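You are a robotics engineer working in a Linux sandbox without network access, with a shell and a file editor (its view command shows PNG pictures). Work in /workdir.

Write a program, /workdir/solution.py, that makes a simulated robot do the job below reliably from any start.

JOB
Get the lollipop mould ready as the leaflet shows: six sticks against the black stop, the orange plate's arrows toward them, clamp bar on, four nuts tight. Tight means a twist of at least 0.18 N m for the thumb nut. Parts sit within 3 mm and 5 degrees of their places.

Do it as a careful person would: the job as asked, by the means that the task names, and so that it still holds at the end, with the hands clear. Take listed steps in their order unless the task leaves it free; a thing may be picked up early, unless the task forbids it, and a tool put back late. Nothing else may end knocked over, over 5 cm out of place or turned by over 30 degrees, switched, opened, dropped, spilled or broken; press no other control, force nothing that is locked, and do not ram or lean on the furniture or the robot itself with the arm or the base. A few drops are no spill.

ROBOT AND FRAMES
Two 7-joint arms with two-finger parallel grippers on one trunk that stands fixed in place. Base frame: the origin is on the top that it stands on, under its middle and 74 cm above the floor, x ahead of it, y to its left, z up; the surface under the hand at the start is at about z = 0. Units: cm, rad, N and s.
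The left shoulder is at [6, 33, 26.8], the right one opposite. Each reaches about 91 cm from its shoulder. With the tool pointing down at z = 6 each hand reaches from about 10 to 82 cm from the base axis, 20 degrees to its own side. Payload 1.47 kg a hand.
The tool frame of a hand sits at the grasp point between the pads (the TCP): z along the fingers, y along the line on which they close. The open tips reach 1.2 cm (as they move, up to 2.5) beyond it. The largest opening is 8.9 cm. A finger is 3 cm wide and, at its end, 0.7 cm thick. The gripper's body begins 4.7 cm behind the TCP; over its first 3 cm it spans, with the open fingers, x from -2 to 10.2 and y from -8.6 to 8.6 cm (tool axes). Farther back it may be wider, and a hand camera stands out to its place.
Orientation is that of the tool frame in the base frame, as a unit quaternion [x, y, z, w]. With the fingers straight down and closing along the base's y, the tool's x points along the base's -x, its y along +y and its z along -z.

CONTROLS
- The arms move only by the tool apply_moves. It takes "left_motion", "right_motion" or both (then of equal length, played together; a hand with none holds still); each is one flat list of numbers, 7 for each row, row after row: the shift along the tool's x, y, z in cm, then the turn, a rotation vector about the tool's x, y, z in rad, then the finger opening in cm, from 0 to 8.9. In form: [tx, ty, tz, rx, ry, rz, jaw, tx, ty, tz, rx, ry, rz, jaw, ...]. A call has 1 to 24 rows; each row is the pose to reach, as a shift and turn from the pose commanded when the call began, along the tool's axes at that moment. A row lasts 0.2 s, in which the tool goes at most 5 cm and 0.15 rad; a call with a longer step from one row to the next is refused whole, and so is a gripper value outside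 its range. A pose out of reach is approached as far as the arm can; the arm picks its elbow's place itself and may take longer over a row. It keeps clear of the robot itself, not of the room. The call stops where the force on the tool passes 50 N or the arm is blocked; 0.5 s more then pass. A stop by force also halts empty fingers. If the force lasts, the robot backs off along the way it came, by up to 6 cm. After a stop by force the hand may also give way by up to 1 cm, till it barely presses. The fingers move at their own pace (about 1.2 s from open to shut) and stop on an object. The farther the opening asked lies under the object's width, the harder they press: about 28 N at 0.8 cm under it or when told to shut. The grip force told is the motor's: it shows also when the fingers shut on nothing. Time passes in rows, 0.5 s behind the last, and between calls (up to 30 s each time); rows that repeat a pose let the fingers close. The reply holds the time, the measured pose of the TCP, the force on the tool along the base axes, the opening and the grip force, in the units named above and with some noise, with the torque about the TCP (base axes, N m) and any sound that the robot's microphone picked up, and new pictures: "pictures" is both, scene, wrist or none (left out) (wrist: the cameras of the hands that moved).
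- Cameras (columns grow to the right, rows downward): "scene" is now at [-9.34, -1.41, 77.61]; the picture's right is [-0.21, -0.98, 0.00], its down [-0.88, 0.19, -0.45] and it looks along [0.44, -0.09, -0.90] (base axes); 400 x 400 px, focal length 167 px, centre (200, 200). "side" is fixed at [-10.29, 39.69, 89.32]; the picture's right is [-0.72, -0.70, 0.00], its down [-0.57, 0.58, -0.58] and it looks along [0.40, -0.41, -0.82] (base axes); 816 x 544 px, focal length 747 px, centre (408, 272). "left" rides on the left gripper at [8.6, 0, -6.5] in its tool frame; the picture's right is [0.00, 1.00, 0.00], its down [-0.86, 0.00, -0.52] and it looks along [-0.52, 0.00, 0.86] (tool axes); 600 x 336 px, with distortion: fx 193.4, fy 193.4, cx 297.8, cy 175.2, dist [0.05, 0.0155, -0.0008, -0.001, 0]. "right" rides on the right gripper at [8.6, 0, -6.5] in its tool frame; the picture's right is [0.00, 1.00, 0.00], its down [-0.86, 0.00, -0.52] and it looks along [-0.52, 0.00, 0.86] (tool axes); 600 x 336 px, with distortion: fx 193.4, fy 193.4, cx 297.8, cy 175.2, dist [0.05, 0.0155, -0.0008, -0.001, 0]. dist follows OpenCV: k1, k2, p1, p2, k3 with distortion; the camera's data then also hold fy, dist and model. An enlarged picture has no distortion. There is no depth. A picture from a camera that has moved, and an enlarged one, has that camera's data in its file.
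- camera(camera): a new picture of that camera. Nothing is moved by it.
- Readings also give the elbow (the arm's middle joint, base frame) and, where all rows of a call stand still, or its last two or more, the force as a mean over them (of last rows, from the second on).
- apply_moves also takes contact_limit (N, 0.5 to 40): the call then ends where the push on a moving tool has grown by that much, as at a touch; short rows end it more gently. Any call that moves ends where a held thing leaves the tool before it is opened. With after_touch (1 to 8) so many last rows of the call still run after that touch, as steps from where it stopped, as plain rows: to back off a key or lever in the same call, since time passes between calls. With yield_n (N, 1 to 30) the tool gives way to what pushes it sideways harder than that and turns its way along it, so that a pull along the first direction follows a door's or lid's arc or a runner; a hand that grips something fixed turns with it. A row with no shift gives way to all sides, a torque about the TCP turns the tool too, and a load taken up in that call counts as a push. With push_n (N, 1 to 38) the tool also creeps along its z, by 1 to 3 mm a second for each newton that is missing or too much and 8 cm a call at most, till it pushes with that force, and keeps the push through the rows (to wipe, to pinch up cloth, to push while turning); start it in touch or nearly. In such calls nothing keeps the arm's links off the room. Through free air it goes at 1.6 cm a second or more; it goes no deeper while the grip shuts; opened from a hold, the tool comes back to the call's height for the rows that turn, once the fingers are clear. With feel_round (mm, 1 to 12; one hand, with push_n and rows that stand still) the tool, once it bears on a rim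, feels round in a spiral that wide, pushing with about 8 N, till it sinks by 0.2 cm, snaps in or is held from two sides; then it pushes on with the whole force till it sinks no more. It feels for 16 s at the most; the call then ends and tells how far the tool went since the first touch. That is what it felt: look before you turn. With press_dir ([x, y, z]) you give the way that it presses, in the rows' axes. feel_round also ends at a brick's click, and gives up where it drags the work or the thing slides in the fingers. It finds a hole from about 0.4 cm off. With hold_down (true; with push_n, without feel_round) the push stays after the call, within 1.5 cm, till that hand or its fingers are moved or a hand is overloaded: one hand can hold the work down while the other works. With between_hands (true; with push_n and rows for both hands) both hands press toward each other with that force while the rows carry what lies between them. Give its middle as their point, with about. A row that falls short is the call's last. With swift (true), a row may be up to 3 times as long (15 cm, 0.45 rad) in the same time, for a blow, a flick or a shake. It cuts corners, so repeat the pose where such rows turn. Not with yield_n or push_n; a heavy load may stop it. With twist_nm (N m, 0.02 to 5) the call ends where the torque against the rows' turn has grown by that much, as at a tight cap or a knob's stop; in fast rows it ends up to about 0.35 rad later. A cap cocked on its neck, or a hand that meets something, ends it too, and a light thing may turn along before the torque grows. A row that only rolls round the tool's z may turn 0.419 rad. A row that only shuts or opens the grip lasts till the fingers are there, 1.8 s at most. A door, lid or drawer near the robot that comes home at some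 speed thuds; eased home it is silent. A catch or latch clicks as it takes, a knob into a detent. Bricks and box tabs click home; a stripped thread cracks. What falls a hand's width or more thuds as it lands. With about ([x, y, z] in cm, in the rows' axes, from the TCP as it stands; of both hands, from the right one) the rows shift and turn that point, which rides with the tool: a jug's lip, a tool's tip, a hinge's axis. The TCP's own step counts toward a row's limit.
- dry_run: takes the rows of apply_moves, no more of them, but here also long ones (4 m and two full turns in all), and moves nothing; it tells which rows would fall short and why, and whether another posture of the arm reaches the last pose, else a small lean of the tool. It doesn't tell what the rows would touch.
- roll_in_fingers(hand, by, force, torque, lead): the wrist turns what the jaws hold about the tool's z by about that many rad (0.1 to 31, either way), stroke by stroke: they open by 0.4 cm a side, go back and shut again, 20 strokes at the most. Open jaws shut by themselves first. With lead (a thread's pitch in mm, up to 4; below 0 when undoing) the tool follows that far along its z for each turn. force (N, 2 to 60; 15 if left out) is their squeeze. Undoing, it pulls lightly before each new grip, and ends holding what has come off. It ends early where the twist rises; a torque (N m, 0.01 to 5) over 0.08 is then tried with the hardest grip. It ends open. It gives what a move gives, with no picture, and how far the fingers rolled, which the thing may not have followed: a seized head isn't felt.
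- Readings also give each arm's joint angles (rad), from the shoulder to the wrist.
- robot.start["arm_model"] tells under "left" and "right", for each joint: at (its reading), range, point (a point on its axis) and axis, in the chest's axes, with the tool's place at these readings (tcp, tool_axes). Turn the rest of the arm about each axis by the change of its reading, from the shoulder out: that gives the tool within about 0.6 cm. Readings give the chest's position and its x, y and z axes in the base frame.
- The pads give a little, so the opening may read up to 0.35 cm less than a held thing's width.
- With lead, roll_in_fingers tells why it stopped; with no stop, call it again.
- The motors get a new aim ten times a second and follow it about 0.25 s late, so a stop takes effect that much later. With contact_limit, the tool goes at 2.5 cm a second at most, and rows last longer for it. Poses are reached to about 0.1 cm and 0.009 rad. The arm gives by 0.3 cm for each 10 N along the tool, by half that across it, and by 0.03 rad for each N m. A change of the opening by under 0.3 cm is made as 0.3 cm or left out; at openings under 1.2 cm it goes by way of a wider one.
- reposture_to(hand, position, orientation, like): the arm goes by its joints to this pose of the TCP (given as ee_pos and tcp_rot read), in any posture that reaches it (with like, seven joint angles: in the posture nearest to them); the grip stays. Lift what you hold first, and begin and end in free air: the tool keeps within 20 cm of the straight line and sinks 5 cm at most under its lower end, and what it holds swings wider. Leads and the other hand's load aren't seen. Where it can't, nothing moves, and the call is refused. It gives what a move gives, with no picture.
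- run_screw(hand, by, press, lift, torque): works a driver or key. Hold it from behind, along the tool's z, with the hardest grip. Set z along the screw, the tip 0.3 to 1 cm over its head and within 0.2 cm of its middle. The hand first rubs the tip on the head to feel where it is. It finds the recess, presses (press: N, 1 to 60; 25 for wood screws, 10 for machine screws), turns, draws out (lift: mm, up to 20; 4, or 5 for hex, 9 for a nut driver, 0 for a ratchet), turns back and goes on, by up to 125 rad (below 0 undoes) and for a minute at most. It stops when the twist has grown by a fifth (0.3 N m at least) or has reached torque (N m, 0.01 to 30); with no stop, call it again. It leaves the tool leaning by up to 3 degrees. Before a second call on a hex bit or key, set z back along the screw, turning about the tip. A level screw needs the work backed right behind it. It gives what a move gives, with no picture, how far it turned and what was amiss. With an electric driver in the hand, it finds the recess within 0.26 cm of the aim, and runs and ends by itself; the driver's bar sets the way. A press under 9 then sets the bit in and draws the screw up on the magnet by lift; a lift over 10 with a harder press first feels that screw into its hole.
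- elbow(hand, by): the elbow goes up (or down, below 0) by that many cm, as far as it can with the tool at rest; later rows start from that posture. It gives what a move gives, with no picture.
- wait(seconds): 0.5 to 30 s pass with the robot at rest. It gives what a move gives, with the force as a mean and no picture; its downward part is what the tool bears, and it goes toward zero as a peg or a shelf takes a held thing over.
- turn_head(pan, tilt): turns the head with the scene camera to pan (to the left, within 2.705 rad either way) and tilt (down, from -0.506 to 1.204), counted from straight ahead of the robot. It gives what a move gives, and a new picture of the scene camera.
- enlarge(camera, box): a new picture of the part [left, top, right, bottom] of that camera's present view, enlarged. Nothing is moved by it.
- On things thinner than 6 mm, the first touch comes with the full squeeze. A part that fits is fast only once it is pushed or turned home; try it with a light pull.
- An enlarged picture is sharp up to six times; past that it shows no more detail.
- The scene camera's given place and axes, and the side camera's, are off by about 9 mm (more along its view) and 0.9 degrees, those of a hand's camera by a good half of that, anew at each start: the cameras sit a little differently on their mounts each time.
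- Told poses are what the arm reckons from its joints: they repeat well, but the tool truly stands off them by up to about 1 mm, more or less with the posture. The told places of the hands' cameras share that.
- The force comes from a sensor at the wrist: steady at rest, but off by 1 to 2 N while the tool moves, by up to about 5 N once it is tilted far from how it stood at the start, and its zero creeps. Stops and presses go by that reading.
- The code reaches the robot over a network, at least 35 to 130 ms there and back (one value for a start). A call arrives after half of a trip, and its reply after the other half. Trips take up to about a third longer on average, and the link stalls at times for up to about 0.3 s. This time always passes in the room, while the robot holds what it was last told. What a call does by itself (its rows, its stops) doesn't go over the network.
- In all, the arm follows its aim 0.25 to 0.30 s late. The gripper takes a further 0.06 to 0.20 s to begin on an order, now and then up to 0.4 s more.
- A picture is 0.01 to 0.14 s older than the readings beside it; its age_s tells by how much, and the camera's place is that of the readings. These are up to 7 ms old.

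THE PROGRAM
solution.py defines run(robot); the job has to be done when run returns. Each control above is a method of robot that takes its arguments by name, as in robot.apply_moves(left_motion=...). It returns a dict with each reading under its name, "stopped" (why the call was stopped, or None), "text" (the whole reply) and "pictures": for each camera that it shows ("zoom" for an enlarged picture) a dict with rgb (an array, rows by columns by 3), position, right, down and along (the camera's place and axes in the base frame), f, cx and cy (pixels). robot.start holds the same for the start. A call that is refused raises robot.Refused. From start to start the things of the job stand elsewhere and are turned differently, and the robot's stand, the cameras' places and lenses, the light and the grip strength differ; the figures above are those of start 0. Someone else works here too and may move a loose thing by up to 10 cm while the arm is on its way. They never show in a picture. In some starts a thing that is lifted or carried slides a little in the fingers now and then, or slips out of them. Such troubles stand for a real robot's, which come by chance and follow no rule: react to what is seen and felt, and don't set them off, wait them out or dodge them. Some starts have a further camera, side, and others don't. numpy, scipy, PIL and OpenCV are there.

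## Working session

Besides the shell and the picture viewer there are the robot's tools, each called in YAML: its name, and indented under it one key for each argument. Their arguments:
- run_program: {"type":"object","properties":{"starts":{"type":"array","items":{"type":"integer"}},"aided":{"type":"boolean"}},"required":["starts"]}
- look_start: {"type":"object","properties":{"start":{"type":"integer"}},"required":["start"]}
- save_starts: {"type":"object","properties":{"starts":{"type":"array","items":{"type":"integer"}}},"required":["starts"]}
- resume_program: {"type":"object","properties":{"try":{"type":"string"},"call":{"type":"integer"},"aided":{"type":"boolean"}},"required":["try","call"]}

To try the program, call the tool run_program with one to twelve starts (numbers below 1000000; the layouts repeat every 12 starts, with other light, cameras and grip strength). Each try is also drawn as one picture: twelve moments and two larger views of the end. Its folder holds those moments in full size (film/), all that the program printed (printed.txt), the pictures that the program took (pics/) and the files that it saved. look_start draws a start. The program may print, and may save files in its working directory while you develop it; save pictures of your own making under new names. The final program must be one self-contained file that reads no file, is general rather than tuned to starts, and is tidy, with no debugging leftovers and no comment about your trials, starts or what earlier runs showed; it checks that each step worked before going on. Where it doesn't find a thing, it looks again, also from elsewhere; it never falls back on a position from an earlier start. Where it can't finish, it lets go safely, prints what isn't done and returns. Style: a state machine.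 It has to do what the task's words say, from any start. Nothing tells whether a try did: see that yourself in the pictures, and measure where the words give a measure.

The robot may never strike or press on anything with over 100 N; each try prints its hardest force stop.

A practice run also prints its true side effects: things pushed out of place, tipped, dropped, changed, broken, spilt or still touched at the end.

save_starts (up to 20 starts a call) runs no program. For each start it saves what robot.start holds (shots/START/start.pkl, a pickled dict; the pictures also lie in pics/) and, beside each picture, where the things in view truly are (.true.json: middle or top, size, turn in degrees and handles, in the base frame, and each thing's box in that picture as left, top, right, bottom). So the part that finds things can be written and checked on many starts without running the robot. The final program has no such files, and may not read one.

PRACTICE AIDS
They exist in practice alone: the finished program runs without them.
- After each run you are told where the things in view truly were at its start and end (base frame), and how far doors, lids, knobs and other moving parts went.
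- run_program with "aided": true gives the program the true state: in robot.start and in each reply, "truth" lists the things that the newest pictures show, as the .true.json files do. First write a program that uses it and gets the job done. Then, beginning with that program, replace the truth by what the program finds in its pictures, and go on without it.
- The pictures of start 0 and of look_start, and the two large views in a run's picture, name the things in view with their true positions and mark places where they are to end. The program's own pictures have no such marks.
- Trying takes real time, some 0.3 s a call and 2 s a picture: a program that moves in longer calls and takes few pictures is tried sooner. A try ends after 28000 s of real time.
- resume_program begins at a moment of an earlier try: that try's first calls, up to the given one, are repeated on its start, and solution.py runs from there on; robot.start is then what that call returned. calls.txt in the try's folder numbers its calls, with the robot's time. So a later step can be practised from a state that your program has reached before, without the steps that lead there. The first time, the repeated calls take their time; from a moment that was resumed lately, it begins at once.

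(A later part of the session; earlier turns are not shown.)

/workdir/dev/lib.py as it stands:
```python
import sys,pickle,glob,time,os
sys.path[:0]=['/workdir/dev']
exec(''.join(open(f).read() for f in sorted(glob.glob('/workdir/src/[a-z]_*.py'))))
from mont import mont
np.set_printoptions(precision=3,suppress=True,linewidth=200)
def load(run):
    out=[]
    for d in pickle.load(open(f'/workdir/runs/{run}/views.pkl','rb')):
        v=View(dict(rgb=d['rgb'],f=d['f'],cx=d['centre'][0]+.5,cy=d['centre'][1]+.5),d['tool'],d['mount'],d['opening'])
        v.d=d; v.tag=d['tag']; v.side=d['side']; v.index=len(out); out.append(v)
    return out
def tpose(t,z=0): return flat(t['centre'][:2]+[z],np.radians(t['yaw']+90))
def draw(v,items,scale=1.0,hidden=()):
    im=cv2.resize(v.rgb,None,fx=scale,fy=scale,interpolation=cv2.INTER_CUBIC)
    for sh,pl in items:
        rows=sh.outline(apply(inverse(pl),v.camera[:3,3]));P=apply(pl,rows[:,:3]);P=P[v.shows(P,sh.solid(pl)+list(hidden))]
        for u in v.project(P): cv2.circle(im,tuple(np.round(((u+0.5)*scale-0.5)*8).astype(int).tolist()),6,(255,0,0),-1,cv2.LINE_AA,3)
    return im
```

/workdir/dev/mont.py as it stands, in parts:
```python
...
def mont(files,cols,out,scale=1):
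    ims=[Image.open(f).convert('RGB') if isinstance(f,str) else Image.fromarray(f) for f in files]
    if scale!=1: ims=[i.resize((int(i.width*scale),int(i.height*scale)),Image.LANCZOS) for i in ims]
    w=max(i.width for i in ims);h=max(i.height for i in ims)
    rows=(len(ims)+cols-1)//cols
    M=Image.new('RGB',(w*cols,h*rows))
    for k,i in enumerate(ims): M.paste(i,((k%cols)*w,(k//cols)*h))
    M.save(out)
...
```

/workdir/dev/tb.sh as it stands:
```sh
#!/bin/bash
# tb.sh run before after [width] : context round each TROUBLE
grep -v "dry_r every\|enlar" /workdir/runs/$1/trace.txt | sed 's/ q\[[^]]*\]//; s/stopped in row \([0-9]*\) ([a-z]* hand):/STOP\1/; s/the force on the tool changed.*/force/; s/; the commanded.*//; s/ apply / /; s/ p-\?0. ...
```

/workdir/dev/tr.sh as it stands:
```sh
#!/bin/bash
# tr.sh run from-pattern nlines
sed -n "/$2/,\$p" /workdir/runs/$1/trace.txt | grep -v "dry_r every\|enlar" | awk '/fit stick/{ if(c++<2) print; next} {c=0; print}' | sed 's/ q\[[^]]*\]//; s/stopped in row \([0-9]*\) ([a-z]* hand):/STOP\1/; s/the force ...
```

```bash
cd /workdir && cat src/a_geometry.py src/c_vision.py src/d_parts.py
```

```text
"""Gets the lollipop mould ready: six sticks, the orange plate, the clamp bar, four tight nuts.

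Lengths are in cm and angles in rad.  A pose is a 4 x 4 matrix in the robot's base frame.
"""
from itertools import islice, product

import cv2
import numpy as np
from scipy.ndimage import gaussian_filter1d, map_coordinates, maximum_filter1d
from scipy.optimize import least_squares
from scipy.spatial.transform import Rotation


class Trouble(Exception):
    """A step did not work out."""


# ------------------------------------------------------------------------------------ geometry

def pose(place=(0, 0, 0), turn=(0, 0, 0)):
    matrix = np.eye(4)
    matrix[:3, :3] = cv2.Rodrigues(np.array(turn, float))[0]
    matrix[:3, 3] = place
    return matrix


def flat(place, yaw):
    return pose(place, (0, 0, yaw))


def shifted(matrix, by):
    return pose(by) @ matrix


def raised(matrix, by):
    return shifted(matrix, (0, 0, by))


def inverse(matrix):
    return np.linalg.inv(matrix)


def apply(matrix, points):
    return np.asarray(points, float) @ matrix[:3, :3].T + matrix[:3, 3]


def turn_of(matrix):
    return Rotation.from_matrix(matrix[..., :3, :3]).as_rotvec()


def yaw_of(matrix):
    """The heading of a pose, taken from its y axis."""
    return np.arctan2(-matrix[0, 1], matrix[1, 1])


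def level(matrix):
    return flat(matrix[:3, 3], yaw_of(matrix))


def spun(matrix, yaw):
    return matrix @ flat((0, 0, 0), yaw)


def gap(a, b):
    return np.linalg.norm(a[:3, 3] - b[:3, 3])


def angle_between(a, b):
    return np.linalg.norm(turn_of(inverse(a) @ b))


def between(a, b, share):
    change = inverse(a) @ b
    return a @ pose(share * change[:3, 3], share * turn_of(change))


def wrap(angle):
    return (angle + np.pi) % (2 * np.pi) - np.pi


def unit(vectors):
    return vectors / (np.linalg.norm(vectors, axis=-1, keepdims=True) + 1e-12)


def downward(place, yaw, lean=0.0):
    """A tool pose with the fingers down, leaning about the line on which they close."""
    return flat(place, yaw) @ pose(turn=(0, np.pi + lean, 0))


def lean_of(tool):
    upright = inverse(level(tool)) @ tool
    return np.arctan2(-upright[0, 2], -upright[2, 2])


def segment_distance(points, a, b):
    along = b - a
    share = np.sum((points - a) * along, -1) / np.sum(along * along, -1)
    return np.linalg.norm(points - a - np.clip(share, 0, 1)[..., None] * along, axis=-1)

# -------------------------------------------------------------------------------------- vision

TABLE_TINT = np.array([0.75, 1, 0.835])


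def told_camera(picture):
    axes = np.array([picture["right"], picture["down"], picture["along"]]).T
    return pose(picture["position"], turn_of(axes))


def fingertip(opening):
    """How far the fingertips stand beyond the TCP."""
    return np.interp(opening, [0, 2, 3, 4.5, 6, 7.5, 8.9],
                     [2.45, 2.54, 2.52, 2.39, 2.14, 1.76, 1.22])


def ramp(value, zero, one):
    return np.clip((value - zero) / (one - zero), 0, 1)


def sample(image, pixels):
    """The image's colours at an array of pixel places."""
    where = [pixels[..., 1], pixels[..., 0]]
    return np.stack([map_coordinates(image[..., channel], where, order=1, mode="nearest")
                     for channel in range(3)], -1)


def balanced(rgb):
    """The picture without its colour cast, in units of the green table's brightness."""
    rgb = rgb.astype(np.float32) + 1
    shares = rgb / rgb[..., 1:2]
    table = (shares[..., 0] < 0.83) & (shares[..., 2] < 0.97) & (rgb[..., 1] > 25)
    if table.sum() < 200:
        return rgb / np.median(rgb)
    return rgb * TABLE_TINT / np.median(shares[table], 0) / np.median(rgb[table][:, 1])


def colours(rgb):
    """How much each pixel of a plan looks like each material, from 0 to 1."""
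    red, green, blue = np.moveaxis(balanced(rgb), -1, 0)
    table = ramp((green - red) / (green + 0.1), 0.07, 0.14) * ramp(green / (blue + 0.01), 0.92, 1.0)
    warm = (red - blue) / (red + blue + 0.2)
    yellow = (green - blue) / (np.abs(red - blue) + 0.01)
    neutral = (1 - table) * ramp(warm, 0.22, 0.12)
    cream = (255 * ramp(np.where(neutral > 0.5, warm, -1), -0.15, 0.15)).astype(np.uint8)
    creamier = 0.3 / 255 * (cream.astype(float) - cv2.medianBlur(cream, 15))
    return {"any": 1 - table,
            "cream": neutral * ramp(red, 0.9, 1.4) * ramp(creamier, 0.008, 0.025),
            "black": neutral * ramp(green, 0.75, 0.55),
            "orange": ramp(warm, 0.35, 0.5) * ramp(yellow, 0.75, 0.65),
            "brass": ramp(warm, 0.2, 0.33) * ramp(yellow, 0.52, 0.58)}


class View:
    """An enlarged picture of a hand's camera, with the tool's pose at that time."""

    def __init__(self, picture, tool, mount, opening):
        self.rgb, self.focal = picture["rgb"], picture["f"]
        self.centre = np.array([picture["cx"], picture["cy"]]) - 0.5
        self.size = np.array(self.rgb.shape[1::-1])
        self.tool, self.mount, self.opening = tool, mount, opening
        self.tone = cv2.GaussianBlur(self.rgb.astype(np.float32) / 255, (0, 0), 0.8)
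        tip, inner = fingertip(opening), opening / 2 - 0.1
        self.screens = [(tool, (-4, -6, -15), (4, 6, -4.3))]
        for side in (-1, 1):
            for thickness, end in ((1.1, tip + 0.1), (3.0, tip - 2.6)):
                y = sorted([side * inner, side * (inner + thickness)])
                self.screens.append((tool, (-1.7, y[0], -5), (1.7, y[1], end)))

    @property
    def camera(self):
        return self.tool @ self.mount

    def project(self, points):
        local = apply(inverse(self.camera), points)
        return self.focal * local[..., :2] / np.maximum(local[..., 2:], 0.1) + self.centre

    def shows(self, points, boxes=()):
        """Which points lie in the picture, with no finger or box (pose, low, high) before them."""
        pixels = self.project(points)
        shown = np.all((pixels > 3) & (pixels < self.size - 4), -1)
        for frame, low, high in [*self.screens, *boxes]:
            eye = apply(inverse(frame), self.camera[:3, 3])
            rays = apply(inverse(frame), points) - eye + 1e-9
            a, b = (np.array(low) - eye) / rays, (np.array(high) - eye) / rays
            enter, leave = np.minimum(a, b).max(-1), np.maximum(a, b).min(-1)
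            shown &= ~((enter < np.minimum(leave, 0.995) - 0.002) & (leave > 0))
        return shown

    def plan(self, low, high, height, scale):
        """The level patch between two corners seen from straight above, and what of it shows."""
        x, y = (np.arange(a, b, 1 / scale) for a, b in zip(low, high))
        points = np.stack(np.broadcast_arrays(x[None], y[:, None], height), -1)
        pixels = self.project(points).astype(np.float32)
        return cv2.remap(self.rgb, pixels, None, cv2.INTER_LINEAR), self.shows(points), points

    def edge_strength(self, pixels, normals, reach):
        """Contrast across each normal, at every half pixel out to the reach."""
        steps = np.arange(-reach - 0.5, reach + 0.6, 0.5)
        across = pixels[:, None] + steps[None, :, None] * normals[:, None]
        sideways = normals[:, None, ::-1] * (-1, 1)
        tones = np.mean([sample(self.tone, across + k * sideways) for k in (-1.5, 0, 1.5)], 0)
        brightness = tones.mean((1, 2))[:, None] + 0.02
        return np.linalg.norm(tones[:, 2:] - tones[:, :-2], axis=-1) / (2 * np.sqrt(brightness))


def line(a, b, spacing=0.5):
    """Edge samples: rows of a point and the edge's direction there."""
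    a, b = np.array(a, float), np.array(b, float)
    count = max(2, round(np.linalg.norm(b - a) / spacing))
    shares = (np.arange(count)[:, None] + 0.5) / count
    return np.c_[a + (b - a) * shares, np.tile(unit(b - a), (count, 1))]


def circle(centre, radius, count, span=np.pi):
    angles = span * (2 * (np.arange(count) + 0.5) / count - 1)
    out = np.c_[np.cos(angles), np.sin(angles), 0 * angles]
    return np.c_[np.array(centre) + radius * out, np.cross((0, 0, 1), out)]


def rectangle(x, y, z, spacings=(0.25, 0.6)):
    return np.vstack([line((x[0], end, z), (x[1], end, z), spacings[0]) for end in y]
                     + [line((side, y[0], z), (side, y[1], z), spacings[1]) for side in x])


def moved(rows, by):
    return np.c_[apply(by, rows[:, :3]), rows[:, 3:] @ by[:3, :3].T]


class Shape:
    """What a rigid thing looks like: fixed edges, round rods, and boxes that hide things."""

    def __init__(self, edges, rods=(), boxes=()):
        self.edges, self.rods, self.boxes = np.vstack(edges), list(rods), list(boxes)

    def joined(self, other, place):
        return Shape([self.edges, moved(other.edges, place)],
                     self.rods + [(moved(axis, place), radius) for axis, radius in other.rods],
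                     self.boxes + other.solid(place))

    def outline(self, eye):
        """The edges, with the rods' outlines as they are seen from the eye."""
        rows = [self.edges]
        for axis, radius in self.rods:
            side = np.cross(axis[:, 3:], eye - axis[:, :3])
            lift = np.minimum(radius / np.linalg.norm(side, axis=1, keepdims=True), 1)
            toward = lift * np.cross(unit(side), axis[:, 3:])
            aside = np.sqrt(1 - lift ** 2) * unit(side)
            rows += [np.c_[axis[:, :3] + radius * (toward + sign * aside), axis[:, 3:]]
                     for sign in (-1, 1)]
        return np.vstack(rows)

    def solid(self, place):
        return [(place @ frame, low, high) for frame, low, high in self.boxes]

    def height_at(self, points, spare=0.0):
        """How high the boxes stand at or just beside each point."""
        heights = np.zeros(points.shape[:-1])
        for frame, low, high in self.boxes:
            local = apply(inverse(frame), points)[..., :2]
            inside = np.all((local + spare > low[:2]) & (local - spare < high[:2]), -1)
            heights = np.maximum(heights, inside * (frame[2, 3] + high[2]))
        return heights


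class Fit:
    """Moves a shape, within a spread of its guessed pose, onto the edges in some views.

    The spread is the doubt in x, y, z and in the turns about them, in the shape's own axes.
    The support is the share of the visible outline that ends up on an edge.
    """

    def __init__(self, shape, guess, spread, views, hidden_by=()):
        self.shape, self.views, self.hidden_by = shape, views, list(hidden_by)
        self.guess, self.spread = guess, np.array(spread) + 1e-6
        self.change, self.support = np.zeros(6), 0.0
        for share in (1, 0.5, 0.25):
            self.search(share)
        for reach in (4, 3, 2, 2):
            self.polish(reach)

    @property
    def place(self):
        return self.guess @ pose(self.change[:3], self.change[3:])

    def samples(self, view):
        """The visible outline: its points, their normals in the picture, and how they shift."""
        place = self.place
        relative = inverse(view.camera) @ place
        rows = self.shape.outline(inverse(relative)[:3, 3])
        rows = rows[view.shows(apply(place, rows[:, :3]), self.shape.solid(place) + self.hidden_by)]
        points, directions = np.split(moved(rows, relative), 2, 1)
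        plane = np.cross(points, directions)
        plane /= np.linalg.norm(plane[:, :2], axis=1, keepdims=True)
        slope = view.focal * plane / points[:, 2:] @ relative[:3, :3]
        return (apply(place, rows[:, :3]), plane[:, :2], np.c_[slope, np.cross(rows[:, :3], slope)])

    def probe(self, reach=None, share=1):
        """The contrast across every sample, out to the reach or as far as the spread goes."""
        found = [self.samples(view) for view in self.views]
        shifts = np.vstack([entry[2] for entry in found])
        if reach is None:
            sway = np.linalg.norm(shifts * self.spread * share, axis=1)
            reach = int(np.clip(1.3 * np.percentile(np.r_[sway, 0], 90), 2, 80))
        strength = np.vstack([view.edge_strength(view.project(points), normals, reach)
                              for view, (points, normals, _) in zip(self.views, found)])
        return strength, shifts, reach

    def search(self, share):
        """Tries many changes at once and keeps the one that puts most samples on edges."""
        strength, shifts, reach = self.probe(share=share)
        if reach <= 2 or len(strength) < 10:
            return
        merit = maximum_filter1d(strength / (strength + 0.04), 1 + 2 * (reach // 5), axis=1)
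        merit = gaussian_filter1d(merit, 1 + reach / 6, axis=1)
        tries = np.random.default_rng(0).uniform(-1, 1, (3000, 6)) * self.spread * share
        tries[0] = 0
        columns = np.clip(np.rint(2 * (tries @ shifts.T + reach)), 0, 4 * reach).astype(int)
        self.change += tries[np.argmax(merit[np.arange(len(merit)), columns].mean(1))]

    def polish(self, reach):
        """Robust least squares on the nearest clear edge of each sample."""
        strength, shifts, _ = self.probe(reach)
        self.support = 0.0
        if len(strength) < 10:
            return
        steps = np.linspace(-reach, reach, strength.shape[1])
        best = 1 + np.argmax((strength * np.exp(-0.5 * (steps / reach) ** 2))[:, 1:-1], 1)
        before, peak, after = (strength[np.arange(len(best)), best + k] for k in (-1, 0, 1))
        bend = np.minimum(before - 2 * peak + after, -1e-9)
        offsets = steps[best] + 0.5 * np.clip(0.5 * (before - after) / bend, -1, 1)
        clear = ramp(peak, 0.01, 0.025) * (np.abs(offsets) < reach - 0.1)
        step = np.zeros(6)
        for _ in range(6):
            weights = clear / (1 + ((offsets - shifts @ step) / (reach / 4)) ** 2)
            normal = shifts.T @ (weights[:, None] * shifts) + np.diag(self.spread ** -2)
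            step = np.linalg.solve(normal, shifts.T @ (weights * offsets)
                                   - self.change * self.spread ** -2)
        self.change += step
        self.support = np.mean(clear * ramp(np.abs(offsets - shifts @ step), 1.5, 0.7))


def true_mount(fits, told):
    """The camera's pose on the hand and the mould's pose that agree with all single-view fits."""
    sights = []
    for fit in fits:
        view = fit.views[0]
        points = fit.samples(view)[0][::4]
        sights.append((view.tool, apply(inverse(fit.place), points),
                       unit(apply(inverse(view.camera), points))))
    guess = flat((*fits[0].place[:2, 3], 0), yaw_of(fits[0].place))
    spread = np.array([0.6, 0.6, 1, 0.01, 0.01, 0.01, 9, 9, 0.05, 0.002, 0.002, 1])

    def poses(x):
        return told @ pose(x[:3], x[3:6]), guess @ pose(x[6:9], x[9:])

    def misfit(x):
        mount, place = poses(x)
        errors = [unit(apply(inverse(tool @ mount) @ place, points)) - rays
                  for tool, points, rays in sights]
        return np.r_[np.vstack(errors).ravel() / 0.005, x / spread]

    result = least_squares(misfit, np.zeros(12), x_scale=spread)
    return (*poses(result.x), 0.005 * np.sqrt(np.mean(result.fun[:-12] ** 2)))


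def best_fit(shape, guess, usual, unusual, views, hidden_by=(), floor=-np.inf):
    """The fit within the usual spread, unless one within the unusual spread is clearly better.

    The shape's origin cannot lie under the floor.  Only its small ends tell where a stick is
    along its axis, so it is also tried at every place there.
    """
    def fitted(start, spread):
        fit = Fit(shape, start, spread, views, hidden_by)
        fit.support *= fit.place[2, 3] > floor - 0.4
        return fit

    def better(fit, starts, spread, clearly):
        if fit.support + clearly >= 1:
            return fit
        other = max((fitted(start, spread) for start in starts), key=lambda other: other.support)
        return other if other.support > fit.support + clearly else fit

    margin = 0.1 if len(views) == 1 else 0.03
    higher = raised(guess, max(0, floor + 0.7 * unusual[2] - guess[2, 3]))
    fit = better(fitted(guess, usual), [higher], unusual, 0.11 if shape is STICK else margin)
    if shape is STICK:
        fit = better(fit, [fit.place @ pose((0, y, 0)) for y in np.arange(-2, 2.1, 0.25)],
                     np.minimum(unusual, (0.05, 0.15, 0.1, 0.02, 0, 0.01)), margin)
    return fit


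def spot(view, part, height):
    """Level poses, best first, of patches at that height with the part's size and colour."""
    width, length = part.size
    scale = 3 if length > 20 else 6
    reach = 1.5 * (view.camera[2, 3] - height)
    middle = view.tool[:2, 3]
    rgb, shown, points = view.plan(np.maximum(middle - reach, (-10, -80)),
                                   np.minimum(middle + reach, (62, 80)), height, scale)
    likeness = np.where(shown, colours(rgb)[part.colour], 0.3).astype(np.float32)
    half = int(scale * (np.hypot(width, length) / 2 + 1.5))
    grid = np.stack(np.meshgrid(*[np.arange(-half, half + 1) / scale] * 2), -1)
    best, best_yaw = np.zeros(shown.shape), np.zeros(shown.shape)
    for yaw in np.radians(np.arange(-90, 90, 3 if width != length else 180)):
        local = np.abs(grid @ flat((0, 0, 0), yaw)[:2, :2])
        beyond = ((local - (width / 2, length / 2)).max(-1) if width != length
                  else np.linalg.norm(local, axis=-1) - width / 2)
        core = ramp(beyond, 0.5 / scale, -0.5 / scale)
        ring = (beyond > 0.3) & (beyond < 1.5)
        score = cv2.filter2D(likeness, -1, core / core.sum() - ring / ring.sum(),
                             borderType=cv2.BORDER_CONSTANT)
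        best_yaw[score > best] = yaw
        best = np.maximum(best, score)
    places = []
    while best.max() > part.least_score and len(places) < 12:
        peak = np.unravel_index(np.argmax(best), best.shape)
        places.append(flat(points[peak], best_yaw[peak]))
        local = np.abs(apply(inverse(places[-1]), points)[..., :2])
        best[(local < 0.8 * np.array(part.size) + 0.5).all(-1)] = 0
    return places


def sightings(views, part):
    """Fits of the part wherever two views agree that it lies on or just above the table."""
    eyes = [view.camera[:3, 3] for view in views]
    first, second = (spot(view, part, part.rest_height + part.middle) for view in views)
    fits = []
    for a, b in product(first, second):
        rays = np.c_[a[:3, 3] - eyes[0], eyes[1] - b[:3, 3]]
        shares = np.linalg.lstsq(rays, eyes[1] - eyes[0], rcond=None)[0]
        miss = np.linalg.norm(eyes[0] + rays @ shares - eyes[1])
        height = eyes[0][2] + shares[0] * rays[2, 0] - part.middle
        if (miss > 0.5 + part.size[1] / 20 or not -3 < height < 6
                or abs(np.sin(yaw_of(a) - yaw_of(b))) > 0.15):
            continue
        guesses = []
        for z in {np.clip(height, 0, part.rest_height + more) for more in (1, 4)}:
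            place = eyes[0] + rays[:, 0] * (z + part.middle - eyes[0][2]) / rays[2, 0]
            guesses += [flat((*place[:2], z), yaw_of(a) + turn) for turn in part.sides]
        spreads = part.spread(1.2, 1.2), part.spread(1.2, 2, 0.2)
        fits.append(max((best_fit(part, guess, *spreads, views) for guess in guesses),
                        key=lambda fit: fit.support))
    return [fit for fit in sorted(fits, key=lambda fit: -fit.support)
            if fit.support > 0.55 and fit.place[2, 3] + part.middle < 5]

# --------------------------------------------------------------------------------------- parts
# Every part has its long axis along y and its origin in the middle of its underside; a stick's
# origin lies on its axis.  In the mould's frame x runs from the black stop to the cavities.

SLOTS = 4.0 * (np.arange(6) - 2.5)
STUDS = [(3.9, 13.1), (-3.9, -13.1), (3.9, -13.1), (-3.9, 13.1)]
STUD_TOP = 3.9
STOP_FACE = -5.9
BLOCK_WIDTH = 5.6
THREAD_PITCH = 0.1


class Part(Shape):
    """A kind of thing: its looks, and how it is handled."""

    least_score = 0.55      # How well a patch of colour has to match its outline.
    least_support = 0.55    # How much of its outline has to lie on edges in close views.
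    sides = (0,)            # Turns that keep its outline but change its looks.
    turns = (0, np.pi)      # Turns that make no difference.
    holds = [(0, 0)]        # Leans of the hand, each with a distance from its middle.
    rest_height = 0.0       # Where its origin usually is before it is picked up.
    tip_height = 0.25       # Where the fingertips go, above its origin.
    corner = (1.6, 0.0)     # How far a leaning pad's lower corner goes toward its middle, and down.
    shifts = (0,)           # How far along it the grip may be moved to keep the fingers clear.
    room = 1.2              # How much wider than the part the fingers open to take it.
    in_hand = ((0.15, 0.3, 0.01, 0, 0, 0.01),       # The usual doubt about its pose in the fingers,
               (0.3, 1.5, 0.5, 0.1, 0, 0.02))       # and the doubt after a slip.

    def __init__(self, size, bottom, top, edges, rods=(), boxes=()):
        super().__init__(edges, rods, [(pose(), low, high) for low, high in boxes])
        self.size, self.bottom, self.top, self.middle = size, bottom, top, (bottom + top) / 2

    def spread(self, across, up, tilt=0.0):
        """Doubt in all six ways, leaving out the turns that do not show."""
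        width, length = self.size
        return (across, across, up, min(tilt, 3 / length), tilt * (width > 1),
                across / length * (width != length))

    def corners(self, place, spare=0.0):
        x, y = np.array(self.size) / 2 + spare
        return apply(place, [(a, b, c) for a in (-x, x) for b in np.linspace(-y, y, 7)
                             for c in (self.bottom, self.top)])

    def covers(self, place, points, spare=0.0):
        """Which points lie over or under the part."""
        local = apply(inverse(place), points)[..., :2]
        return np.all(np.abs(local) < np.array(self.size) / 2 + spare, -1)

    def hull(self, place, spare=0.1):
        x, y = np.array(self.size) / 2 + spare
        return place, (-x, -y, self.bottom), (x, y, self.top)

    def grips(self):
        """Poses of the tool in the part's frame; a leaning pad holds it by its lower corner."""
        for lean, off_centre in self.holds:
            along = self.corner[0] * np.sin(lean) + off_centre
            tips = (0, -along, self.tip_height + (1.5 - self.corner[1]) * abs(np.sin(lean)))
            tool = downward(tips, np.pi / 2, lean) @ pose((0, 0, -fingertip(self.size[0])))
            yield from (flat((0, 0, 0), side) @ tool for side in self.sides)


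class Mould(Part):
    name, colour, sides = "mould", "any", (0, np.pi)

    def __init__(self):
        edges = [rectangle((-6.39, -5.95), (-11.48, 11.48), 2.46, (0.15, 0.8)),
                 line((6.7, -14.5, 2), (6.7, 14.5, 2), 0.6),
                 line((-6.48, -14.4, 1.03), (-6.48, 14.4, 1.03), 0.6)]
        boxes = [((-6.48, -14.39, 0), (6.7, 14.39, 1)), ((1.1, -14.5, 0), (6.7, 14.5, 2)),
                 ((-6.4, -11.5, 0), (-5.95, 11.5, 2.46))]
        boxes += [((x - 0.2, y - 0.2, 0), (x + 0.2, y + 0.2, STUD_TOP - 0.05)) for x, y in STUDS]
        for y in (-1, 1):
            edges += [line((1.1, 14.5 * y, 2), (6.7, 14.5 * y, 2), 0.35),
                      line((-2.4, 14.39 * y, 1.03), (0.5, 14.39 * y, 1.03), 0.3),
                      line((-6.48, 14.39 * y, 1.03), (-5.3, 14.39 * y, 1.03), 0.3)]
        for ends in zip(np.r_[-14.3, SLOTS + 0.495], np.r_[SLOTS - 0.495, 14.3]):
            edges += [rectangle((-4.77, -3.03), ends, 2.28, (0.35, 0.6)),
                      line((1.11, ends[0], 2), (1.11, ends[1], 2), 0.6)]
            boxes.append(((-4.77, ends[0], 0), (-3.03, ends[1], 2.28)))
        for y in SLOTS:
            edges.append(circle((3.9, y, 2), 1.595, 20, 2.7))
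            edges += [line((1.11, y + side, 2), (2.3, y + side, 2), 0.35) for side in (-0.31, 0.31)]
        edges += [circle((x, y, STUD_TOP), 0.19, 8) for x, y in STUDS]
        super().__init__((13.2, 29), 0, 2.4, edges, boxes=boxes)

    def grips(self):
        """It is taken across the block that holds the cavities."""
        for side in self.sides:
            yield downward((3.9, 0, 1.3 + fingertip(BLOCK_WIDTH)), np.pi / 2 + side)


class Stick(Part):
    name, colour, least_score = "stick", "cream", 0.6
    rest_height, tip_height, room = 1.9, -0.47, 1.5
    holds = [(0, 0), (0.3, 0), (-0.3, 0)]
    corner, shifts = (0.5, 0.0), np.linspace(-3, 3, 31)
    in_hand = (0.1, 0.15, 0, 0, 0, 0.01), (0.15, 0.5, 0, 0, 0, 0.01)

    def __init__(self):
        ends = [moved(circle((0, 0, 0), 0.24, 7, 0.6),
                      spun(pose((0, end, 0), (np.pi / 2, 0, 0)), side * np.pi / 2))
                for end in (-5, 5) for side in (-1, 1)]
        super().__init__((0.5, 10), -0.25, 0.25, ends,
                         rods=[(line((0, -4.8, 0), (0, 4.8, 0), 0.3), 0.25)],
                         boxes=[((-0.16, -4.99, -0.17), (0.16, 4.99, 0.17))])


class Strip(Part):
    """A flat part with a hole for a stud at either end."""

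    holds = [(0, 0), (0.3, 0), (0.5, 0), (0.7, 0)]
    corner, rest_height = (1.8, 0.9), 1.4

    def __init__(self, width, thickness, cavities=()):
        x, y = (-width / 2, width / 2), (-14.48, 14.48)
        edges = [rectangle(x, y, thickness, (0.15, 0.6)), rectangle(x, y, 0, (0.3, 0.9))]
        edges += [circle((0, end, thickness), 0.375, 12) for end in (-13.1, 13.1)]
        edges += [circle((0, middle, thickness), 1.6, 20) for middle in cavities]
        super().__init__((width, 29), 0, thickness, edges,
                         boxes=[((x[0], y[0], 0), (x[1], y[1], thickness))])


class Plate(Strip):
    """Its arrows lie along its -x edge and point that way."""

    name, colour, least_score = "orange plate", "orange", 0.35
    sides, turns = (0, np.pi), (0,)

    def __init__(self):
        super().__init__(BLOCK_WIDTH, 1.0, SLOTS)

    def by_arrows(self, place, views):
        """The pose itself or its half turn, whichever puts the arrows on the dark marks."""
        reds = []
        for turn in self.sides:
            marks = apply(spun(place, turn), [(-2.1, y, self.top) for y in SLOTS])
            tones = [sample(view.tone, view.project(marks[view.shows(marks)])) for view in views]
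            reds.append(np.median(np.concatenate(tones)[:, 0]))
        if not min(reds) < 0.85 * max(reds):
            raise Trouble("the plate's arrows cannot be made out")
        return spun(place, self.sides[np.argmin(reds)])


class Bar(Strip):
    """An upright hand holds it off its middle, so that the camera sees one of its ends."""

    name, colour, tip_height = "clamp bar", "black", 0.12
    holds = [(0, 4), (0.3, 1), (0.5, 0), (0.7, 0), (0.5, -4), (0.7, -4)]

    def __init__(self):
        super().__init__(1.78, 0.7)


class Nut(Part):
    name, colour, least_support, room = "nut", "brass", 0.45, 1.3
    turns, shifts = np.radians(np.arange(0, 360, 15)), np.linspace(-0.8, 0.8, 9)
    holds = [(lean, 0) for lean in (0, -0.3, 0.3, -0.5, 0.5)]
    in_hand = (0.15, 0.3, 0.01, 0, 0, 0), (0.2, 1.0, 0.5, 0.15, 0, 0)

    def __init__(self):
        edges = [circle((0, 0, 1.5), 1.2, 40), circle((0, 0, 1.5), 0.33, 20)]
        super().__init__((2.5, 2.5), 0, 1.5, edges, boxes=[((-1.1, -1.1, 0), (1.1, 1.1, 1.45))])


MOULD, STICK, PLATE, BAR, NUT = Mould(), Stick(), Plate(), Bar(), Nut()
```

```bash
cd /workdir && cat runs/025_start80/printed.txt; dev/tr.sh 025_start80 'nut 4:find' 75 190
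```

```text
stick 5: the left hand was stopped on its way
stick 6: it slipped out of the fingers
nut 3: the left hand was stopped on its way
nut 4: it is not where it was seen
nut 4: it is not where it was seen
nut 4: it is not where it was seen
nut 4: it is not where it was seen
nut 4: it is not where it was seen
nut 4: it is not where it was seen
nut 4: it is not where it was seen
nut 4: it is not where it was seen
nut 4: it is not where it was seen
nut 4: it is not where it was seen
Not done: nut 4
sim 1543s real 1863s
== nut 4:find t=976 call=666
== nut 4:approach t=976 call=666
667 978.0 L1 [31.39,-21.6,12.02] y-115.8 l-0.00 w3.8 g0.0 F[0.0,0.5,0.0] T[-0.07,0.0,0.01] 
668 981.5 repos L0 [23.71,33.25,11.98] y-149.8 l-0.30 w3.8 g0.1 F[0.0,0.3,-0.1] T[-0.01,0.01,0.01] 
672 984.1 L2 [26.21,28.88,11.96] y-149.9 l-0.30 w3.8 g0.0 F[0.3,0.4,0.0] T[-0.04,0.05,0.01] 
   # fit nut [120, 121] sup 0.00 [23.57, 33.09, -0.48] y120.0 d [-0.2, -0.4, 1.9, -0.0, -0.0, -0.0]
   # TROUBLE approach it is not where it was seen
== nut 4:recover t=985 call=674
== nut 4:find t=985 call=674
== nut 4:survey t=985 call=674
675 987.0 L1 [26.2,28.91,11.95] y-149.9 l-0.30 w8.87 g0.1 F[0.1,0.2,0.0] T[-0.01,0.03,0.01] 
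676 990.7 repos L0 [26.34,-6.3,19.79] y-10.3 l0.40 w8.87 g0.0 F[-0.1,0.4,0.0] T[-0.04,0.0,0.03] 
679 993.0 L2 [27.2,-1.34,19.79] y-10.2 l0.40 w8.87 g0.0 F[0.0,0.3,-0.1] T[0.0,0.02,0.02] 
682 997.0 repos L0 [30.02,13.86,26.97] y17.2 l0.40 w8.87 g0.1 F[0.2,0.2,0.1] T[0.0,0.03,0.01] 
686 1000.2 L2 [24.09,8.16,26.97] y17.3 l0.40 w8.87 g0.0 F[0.4,0.3,0.2] T[-0.01,0.06,0.01] 
   # found ['[23.54, 33.07, -0.62] y-90.0']
== nut 4:approach t=1001 call=688
689 1004.5 L1 [24.09,8.15,26.96] y17.3 l0.40 w3.83 g0.1 F[0.2,0.2,0.1] T[0.01,0.04,0.01] 
690 1007.9 repos L0 [23.87,33.01,12.0] y150.0 l-0.30 w3.83 g0.1 F[0.1,0.1,0.0] T[0.0,0.02,0.01] 
694 1011.0 L2 [26.28,37.2,12.03] y149.8 l-0.30 w3.83 g0.0 F[0.0,0.1,0.4] T[0.0,0.0,0.01] 
   # fit nut [126, 127] sup 0.00 [23.59, 33.05, -0.5] y60.0 d [0.1, -0.5, 1.2, 0.0, -0.0, 0.0]
   # TROUBLE approach it is not where it was seen
== nut 4:recover t=1012 call=696
== nut 4:find t=1012 call=696
== nut 4:survey t=1012 call=696
697 1014.0 L1 [26.27,37.2,12.02] y149.8 l-0.30 w8.84 g0.1 F[0.2,0.1,0.1] T[-0.01,0.03,0.02] 
698 1018.3 repos L0 [26.35,-6.23,19.83] y-10.1 l0.40 w8.84 g0.1 F[0.2,0.4,0.3] T[-0.04,0.03,0.03] 
701 1020.5 L2 [27.27,-1.29,19.86] y-10.1 l0.40 w8.84 g0.0 F[0.1,0.3,-0.1] T[-0.02,0.03,0.03] 
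704 1023.9 repos L0 [30.03,14.1,27.02] y17.1 l0.40 w8.84 g0.1 F[0.1,0.7,0.0] T[-0.07,0.02,0.04] 
708 1026.4 L2 [23.99,7.95,27.0] y17.1 l0.40 w8.84 g0.0 F[0.1,0.2,-0.2] T[0.0,0.04,0.0] 
   # found ['[23.48, 33.11, -0.69] y-90.0']
== nut 4:approach t=1028 call=710
711 1030.8 L1 [24.0,7.96,27.0] y17.3 l0.40 w3.76 g0.0 F[0.3,0.2,-0.3] T[0.0,0.06,0.01] 
712 1033.7 repos L0 [23.8,33.14,12.05] y-179.6 l-0.30 w3.76 g0.1 F[0.1,0.3,-0.1] T[-0.01,0.03,0.02] 
716 1036.0 L2 [23.79,28.14,11.96] y-179.9 l-0.30 w3.76 g0.0 F[0.2,0.2,0.0] T[-0.01,0.03,0.02] 
   # fit nut [132, 133] sup 0.00 [23.52, 33.05, -0.55] y90.0 d [-0.7, -0.4, 1.4, 0.0, -0.0, -0.0]
   # TROUBLE approach it is not where it was seen
== nut 4:recover t=1037 call=718
== nut 4:find t=1037 call=718
719 1040.0 repos L0 [37.94,65.24,16.17] y-162.8 l0.06 w3.76 g0.0 F[0.3,0.3,0.6] T[-0.03,0.06,0.02] 
== nut 4:survey t=1040 call=719
720 1041.8 R1 [38.01,-65.14,16.12] y162.8 l0.06 w8.87 g0.0 F[0.8,0.2,-0.1] T[-0.04,0.12,0.01] 
721 1045.1 repos R0 [38.54,-30.85,24.84] y-93.6 l-0.00 w8.87 g0.2 F[0.6,0.2,0.2] T[-0.03,0.11,0.0] 
722 1046.9 repos R0 [26.77,-5.82,20.92] y-10.2 l0.40 w8.87 g0.1 F[0.4,0.2,-0.4] T[-0.06,0.09,0.01] 
725 1049.2 R2 [27.6,-0.85,20.95] y-10.0 l0.40 w8.87 g0.0 F[0.5,0.3,0.3] T[-0.08,0.06,0.01] 
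729 1052.8 R4 [30.0,-14.04,27.0] y-17.3 l0.40 w8.87 g0.1 F[0.6,0.2,0.1] T[-0.09,0.1,0.02] 
733 1055.4 R2 [23.91,-8.02,26.94] y-17.1 l0.40 w8.87 g0.1 F[0.3,0.1,-0.1] T[-0.04,0.05,0.01] 
736 1059.8 repos R0 [30.07,-41.93,26.95] y-28.5 l0.40 w8.87 g0.0 F[0.2,0.1,-0.2] T[-0.05,0.06,0.01] 
740 1063.0 R2 [24.04,-36.07,27.04] y-29.0 l0.40 w8.87 g0.1 F[0.6,0.3,-0.2] T[-0.08,0.1,0.03] 
743 1067.4 repos R0 [24.08,3.89,27.07] y-0.1 l0.40 w8.87 g0.1 F[0.5,0.3,-0.1] T[-0.08,0.09,0.01] 
747 1069.8 R2 [18.01,10.06,26.96] y-0.1 l0.40 w8.87 g0.2 F[0.9,0.4,-0.3] T[-0.09,0.15,0.02] 
750 1074.5 repos R0 [32.02,-24.1,26.99] y-86.2 l0.40 w8.87 g0.1 F[0.1,-0.2,0.1] T[-0.02,0.04,0.01] 
754 1076.9 R2 [25.97,-17.97,26.96] y-85.9 l0.39 w8.87 g0.0 F[0.8,0.1,0.1] T[-0.03,0.12,0.05] 
757 1084.5 repos R0 [30.07,3.87,27.03] y80.2 l0.40 w8.87 g0.1 F[0.6,0.1,0.4] T[-0.01,0.09,-0.05] 
761 1087.0 R2 [23.97,10.03,27.0] y80.2 l0.40 w8.87 g0.1 F[0.4,0.0,0.0] T[-0.01,0.07,-0.03] 
764 1093.4 repos R0 [38.01,-26.22,24.87] y-174.8 l-0.01 w8.87 g0.0 F[0.3,0.5,0.0] T[-0.08,0.05,0.0] 
765 1097.2 repos R0 [32.03,-49.99,27.05] y-80.3 l0.40 w8.87 g0.1 F[0.6,0.6,-0.1] T[-0.1,0.09,0.04] 
769 1099.7 R2 [26.02,-43.98,26.93] y-80.3 l0.40 w8.87 g0.1 F[1.0,0.4,0.0] T[-0.07,0.15,0.07] 
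   # found ['[23.59, 33.01, -0.5] y-90.0']
772 1104.9 repos R0 [38.03,-65.23,16.19] y162.7 l0.06 w8.87 g0.0 F[0.4,0.2,0.1] T[-0.04,0.08,0.0] 
== nut 4:approach t=1105 call=772
773 1107.2 repos L0 [23.73,33.26,11.94] y-120.2 l-0.30 w3.76 g0.0 F[0.2,0.8,-0.2] T[-0.1,0.05,0.0] 
777 1109.7 L2 [28.1,30.81,12.0] y-120.2 l-0.30 w3.76 g0.0 F[0.1,0.3,-0.1] T[-0.04,0.03,0.0] 
   # fit nut [148, 149] sup 0.00 [23.54, 33.07, -0.48] y150.0 d [0.7, -0.3, 0.2, -0.0, 0.0, -0.0]
   # TROUBLE approach it is not where it was seen
== nut 4:recover t=1111 call=779
== nut 4:find t=1111 call=779
== nut 4:survey t=1111 call=779
780 1112.7 L1 [28.11,30.81,12.0] y-120.2 l-0.30 w8.87 g0.0 F[0.3,0.4,-0.1] T[-0.04,0.06,0.0] 
781 1116.8 repos L0 [26.38,-6.24,19.88] y-9.9 l0.40 w8.87 g0.1 F[0.2,0.5,0.2] T[-0.05,0.04,0.03] 
784 1119.0 L2 [27.23,-1.28,19.85] y-10.1 l0.40 w8.87 g0.0 F[-0.1,0.4,0.0] T[-0.03,0.0,0.02] 
787 1123.0 repos L0 [29.95,13.87,26.97] y17.0 l0.40 w8.87 g0.1 F[0.1,0.3,0.1] T[-0.01,0.03,0.01] 
791 1126.2 L2 [24.07,8.1,27.01] y17.3 l0.40 w8.87 g0.1 F[0.2,0.3,-0.2] T[-0.01,0.05,0.01] 
794 1130.0 repos L0 [30.01,42.03,27.01] y28.5 l0.40 w8.87 g0.1 F[0.2,0.4,0.2] T[-0.02,0.04,0.01] 
798 1132.5 L2 [23.99,35.97,26.94] y28.7 l0.40 w8.87 g0.0 F[0.5,0.0,-0.1] T[0.0,0.08,0.0] 
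```

```bash
cd /workdir/dev && cat > z1.py <<'E'
from lib import *
V=load('025_start80')
ims=[V[i].rgb for i in (120,121,126,127,132,133)]
for i in (120,121,126,127): print(V[i].rgb.shape, [t for t in V[i].d['truth'] if 'nut' in t['name']][-4:] if i==120 else '')
mont(ims,3,'m1.png')
E
python3 z1.py; cat mont.py; cd ..; grep -n "nut 3:find" runs/025_start80/trace.txt | head -2; dev/tb.sh 025_start80 14 6 170 "TROUBLE.*stopped on its way" | head -60
```

```text
(332, 600, 3) [{'name': 'thumb nut', 'centre': [26.9, -19.6, 3.7], 'size': [2.6, 2.6, 1.5], 'yaw': -115.0, 'tilt': 0, 'foot_top_z': [3.0, 4.5]}, {'name': 'thumb nut', 'centre': [23.6, 33.0, 0.8], 'size': [2.6, 2.6, 1.5], 'yaw': 37.0, 'tilt': 180, 'foot_top_z': [0.0, 1.5]}, {'name': 'thumb nut', 'centre': [19.2, -18.2, 3.7], 'size': [2.6, 2.6, 1.5], 'yaw': -135.0, 'tilt': 0, 'foot_top_z': [3.0, 4.5]}, {'name': 'thumb nut', 'centre': [31.5, 6.2, 3.7], 'size': [2.6, 2.6, 1.5], 'yaw': -156.0, 'tilt': 0, 'foot_top_z': [3.0, 4.5]}]
(332, 600, 3) 
(332, 600, 3) 
(332, 600, 3) 
import sys
from PIL import Image
import numpy as np
def mont(files,cols,out,scale=1):
    ims=[Image.open(f).convert('RGB') if isinstance(f,str) else Image.fromarray(f) for f in files]
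    if scale!=1: ims=[i.resize((int(i.width*scale),int(i.height*scale)),Image.LANCZOS) for i in ims]
    w=max(i.width for i in ims);h=max(i.height for i in ims)
    rows=(len(ims)+cols-1)//cols
    M=Image.new('RGB',(w*cols,h*rows))
    for k,i in enumerate(ims): M.paste(i,((k%cols)*w,(k//cols)*h))
    M.save(out)
if __name__=='__main__':
    mont(sys.argv[3:],int(sys.argv[2]),sys.argv[1])
712:== nut 3:find t=801 call=558
735:== nut 3:find t=822 call=575
== stick 4:next_step t=212 call=164
== stick 5:find t=212 call=164
== stick 5:approach t=212 call=164
165 213.9 L1 [23.88,-8.84,11.98] y169.8 l-0.00 w2.0 g0.0 F[0.0,0.2,0.0] 
166 216.1 repos L0 [32.73,32.23,11.99] y-174.8 l0.00 w2.0 g0.1 F[0.0,-0.2,0.3] 
170 218.5 L2 [33.19,27.16,11.93] y-174.7 l-0.00 w2.0 g0.0 F[0.0,0.1,0.1] 
   # fit stick [36, 37] sup 0.96 [32.71, 32.22, 1.84] y95.4 d [0.3, 0.5, 0.3, 0.0, -0.0, 1.0]
   # true ([-0.02, -0.08, 0.06], -85.0)
== stick 5:pick t=220 call=172
173 221.4 L3 [32.73,32.24,8.62] y-174.7 l-0.00 w2.0 g0.0 F[0.2,0.1,0.2] 
174 225.2 L16 [32.72,32.21,3.87] y-174.8 l-0.00 w2.0 g0.1 F[-0.1,0.1,0.3] 
175 226.7 L1 [32.74,32.2,3.87] y-174.5 l-0.00 w0.49 g25.9 F[0.1,0.4,0.1] 
176 228.1 L4 [32.76,32.19,5.4] y-174.5 l-0.00 w0.0 g9.8 F[-0.1,0.1,0.0] 
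177 228.7 L1 [32.77,32.18,5.81] y-174.6 l-0.00 w0.0 g22.4 F[0.1,0.4,0.0] STOP1 the held thing left the tool
   # TROUBLE pick the left hand was stopped on its way
== stick 5:recover t=229 call=177
178 229.9 L1 [32.77,32.19,5.78] y-174.5 l-0.00 w1.4 g0.0 F[0.0,0.3,-0.2] 
179 231.0 L2 [32.69,32.19,12.03] y-174.5 l0.00 w1.4 g0.0 F[0.4,-0.1,0.3] 
== stick 5:find t=231 call=179
== stick 5:survey t=231 call=179
180 232.8 L1 [32.71,32.19,12.03] y-174.5 l-0.00 w8.87 g0.0 F[0.1,-0.1,0.2] 
--
== nut 3:approach t=801 call=558
559 803.1 L1 [23.21,-21.12,11.96] y-125.9 l0.00 w3.76 g0.1 F[-0.2,0.2,0.1] 
560 806.2 repos L0 [21.36,28.76,11.98] y135.0 l-0.30 w3.76 g0.1 F[0.5,0.3,0.1] 
564 808.6 L2 [24.9,32.4,12.02] y135.1 l-0.30 w3.76 g0.1 F[0.0,0.2,0.4] 
   # fit nut [106, 107] sup 0.99 [21.17, 29.08, -0.0] y45.0 d [0.6, 0.8, -1.0, -0.0, -0.0, -0.0]
   # true ([0.04, -0.01, 0.05], -104.0)
== nut 3:pick t=810 call=566
567 811.2 L3 [21.37,28.89,8.59] y135.0 l-0.30 w3.76 g0.0 F[0.0,0.5,0.4] 
568 815.7 L19 [21.38,28.91,3.1] y135.1 l-0.30 w3.76 g0.1 F[-0.1,0.6,0.3] 
569 817.1 L1 [21.38,28.91,3.1] y135.1 l-0.30 w2.59 g25.6 F[0.0,0.3,0.6] 
570 818.6 L4 [21.36,28.88,4.63] y135.1 l-0.30 w2.59 g26.1 F[-0.1,0.4,-0.3] 
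571 819.4 L1 [21.36,28.93,8.64] y135.0 l-0.30 w2.59 g0.3 F[0.1,0.4,0.3] 
== nut 3:carry t=819 call=571
573 820.2 L15 [21.89,28.41,8.61] y135.0 l-0.30 w1.57 g0.0 F[-0.5,0.4,0.2] STOP1 the held thing left the tool
   # TROUBLE carry the left hand was stopped on its way
== nut 3:recover t=820 call=573
574 821.4 L1 [21.89,28.41,8.6] y135.1 l-0.30 w3.37 g0.0 F[-0.3,0.4,0.3] 
575 822.3 L1 [21.92,28.43,12.0] y135.0 l-0.30 w3.37 g0.1 F[0.1,0.3,0.3] 
== nut 3:find t=822 call=575
== nut 3:survey t=822 call=575
576 823.9 L1 [21.93,28.43,11.98] y135.2 l-0.30 w8.87 g0.0 F[0.0,0.4,0.3] 
```

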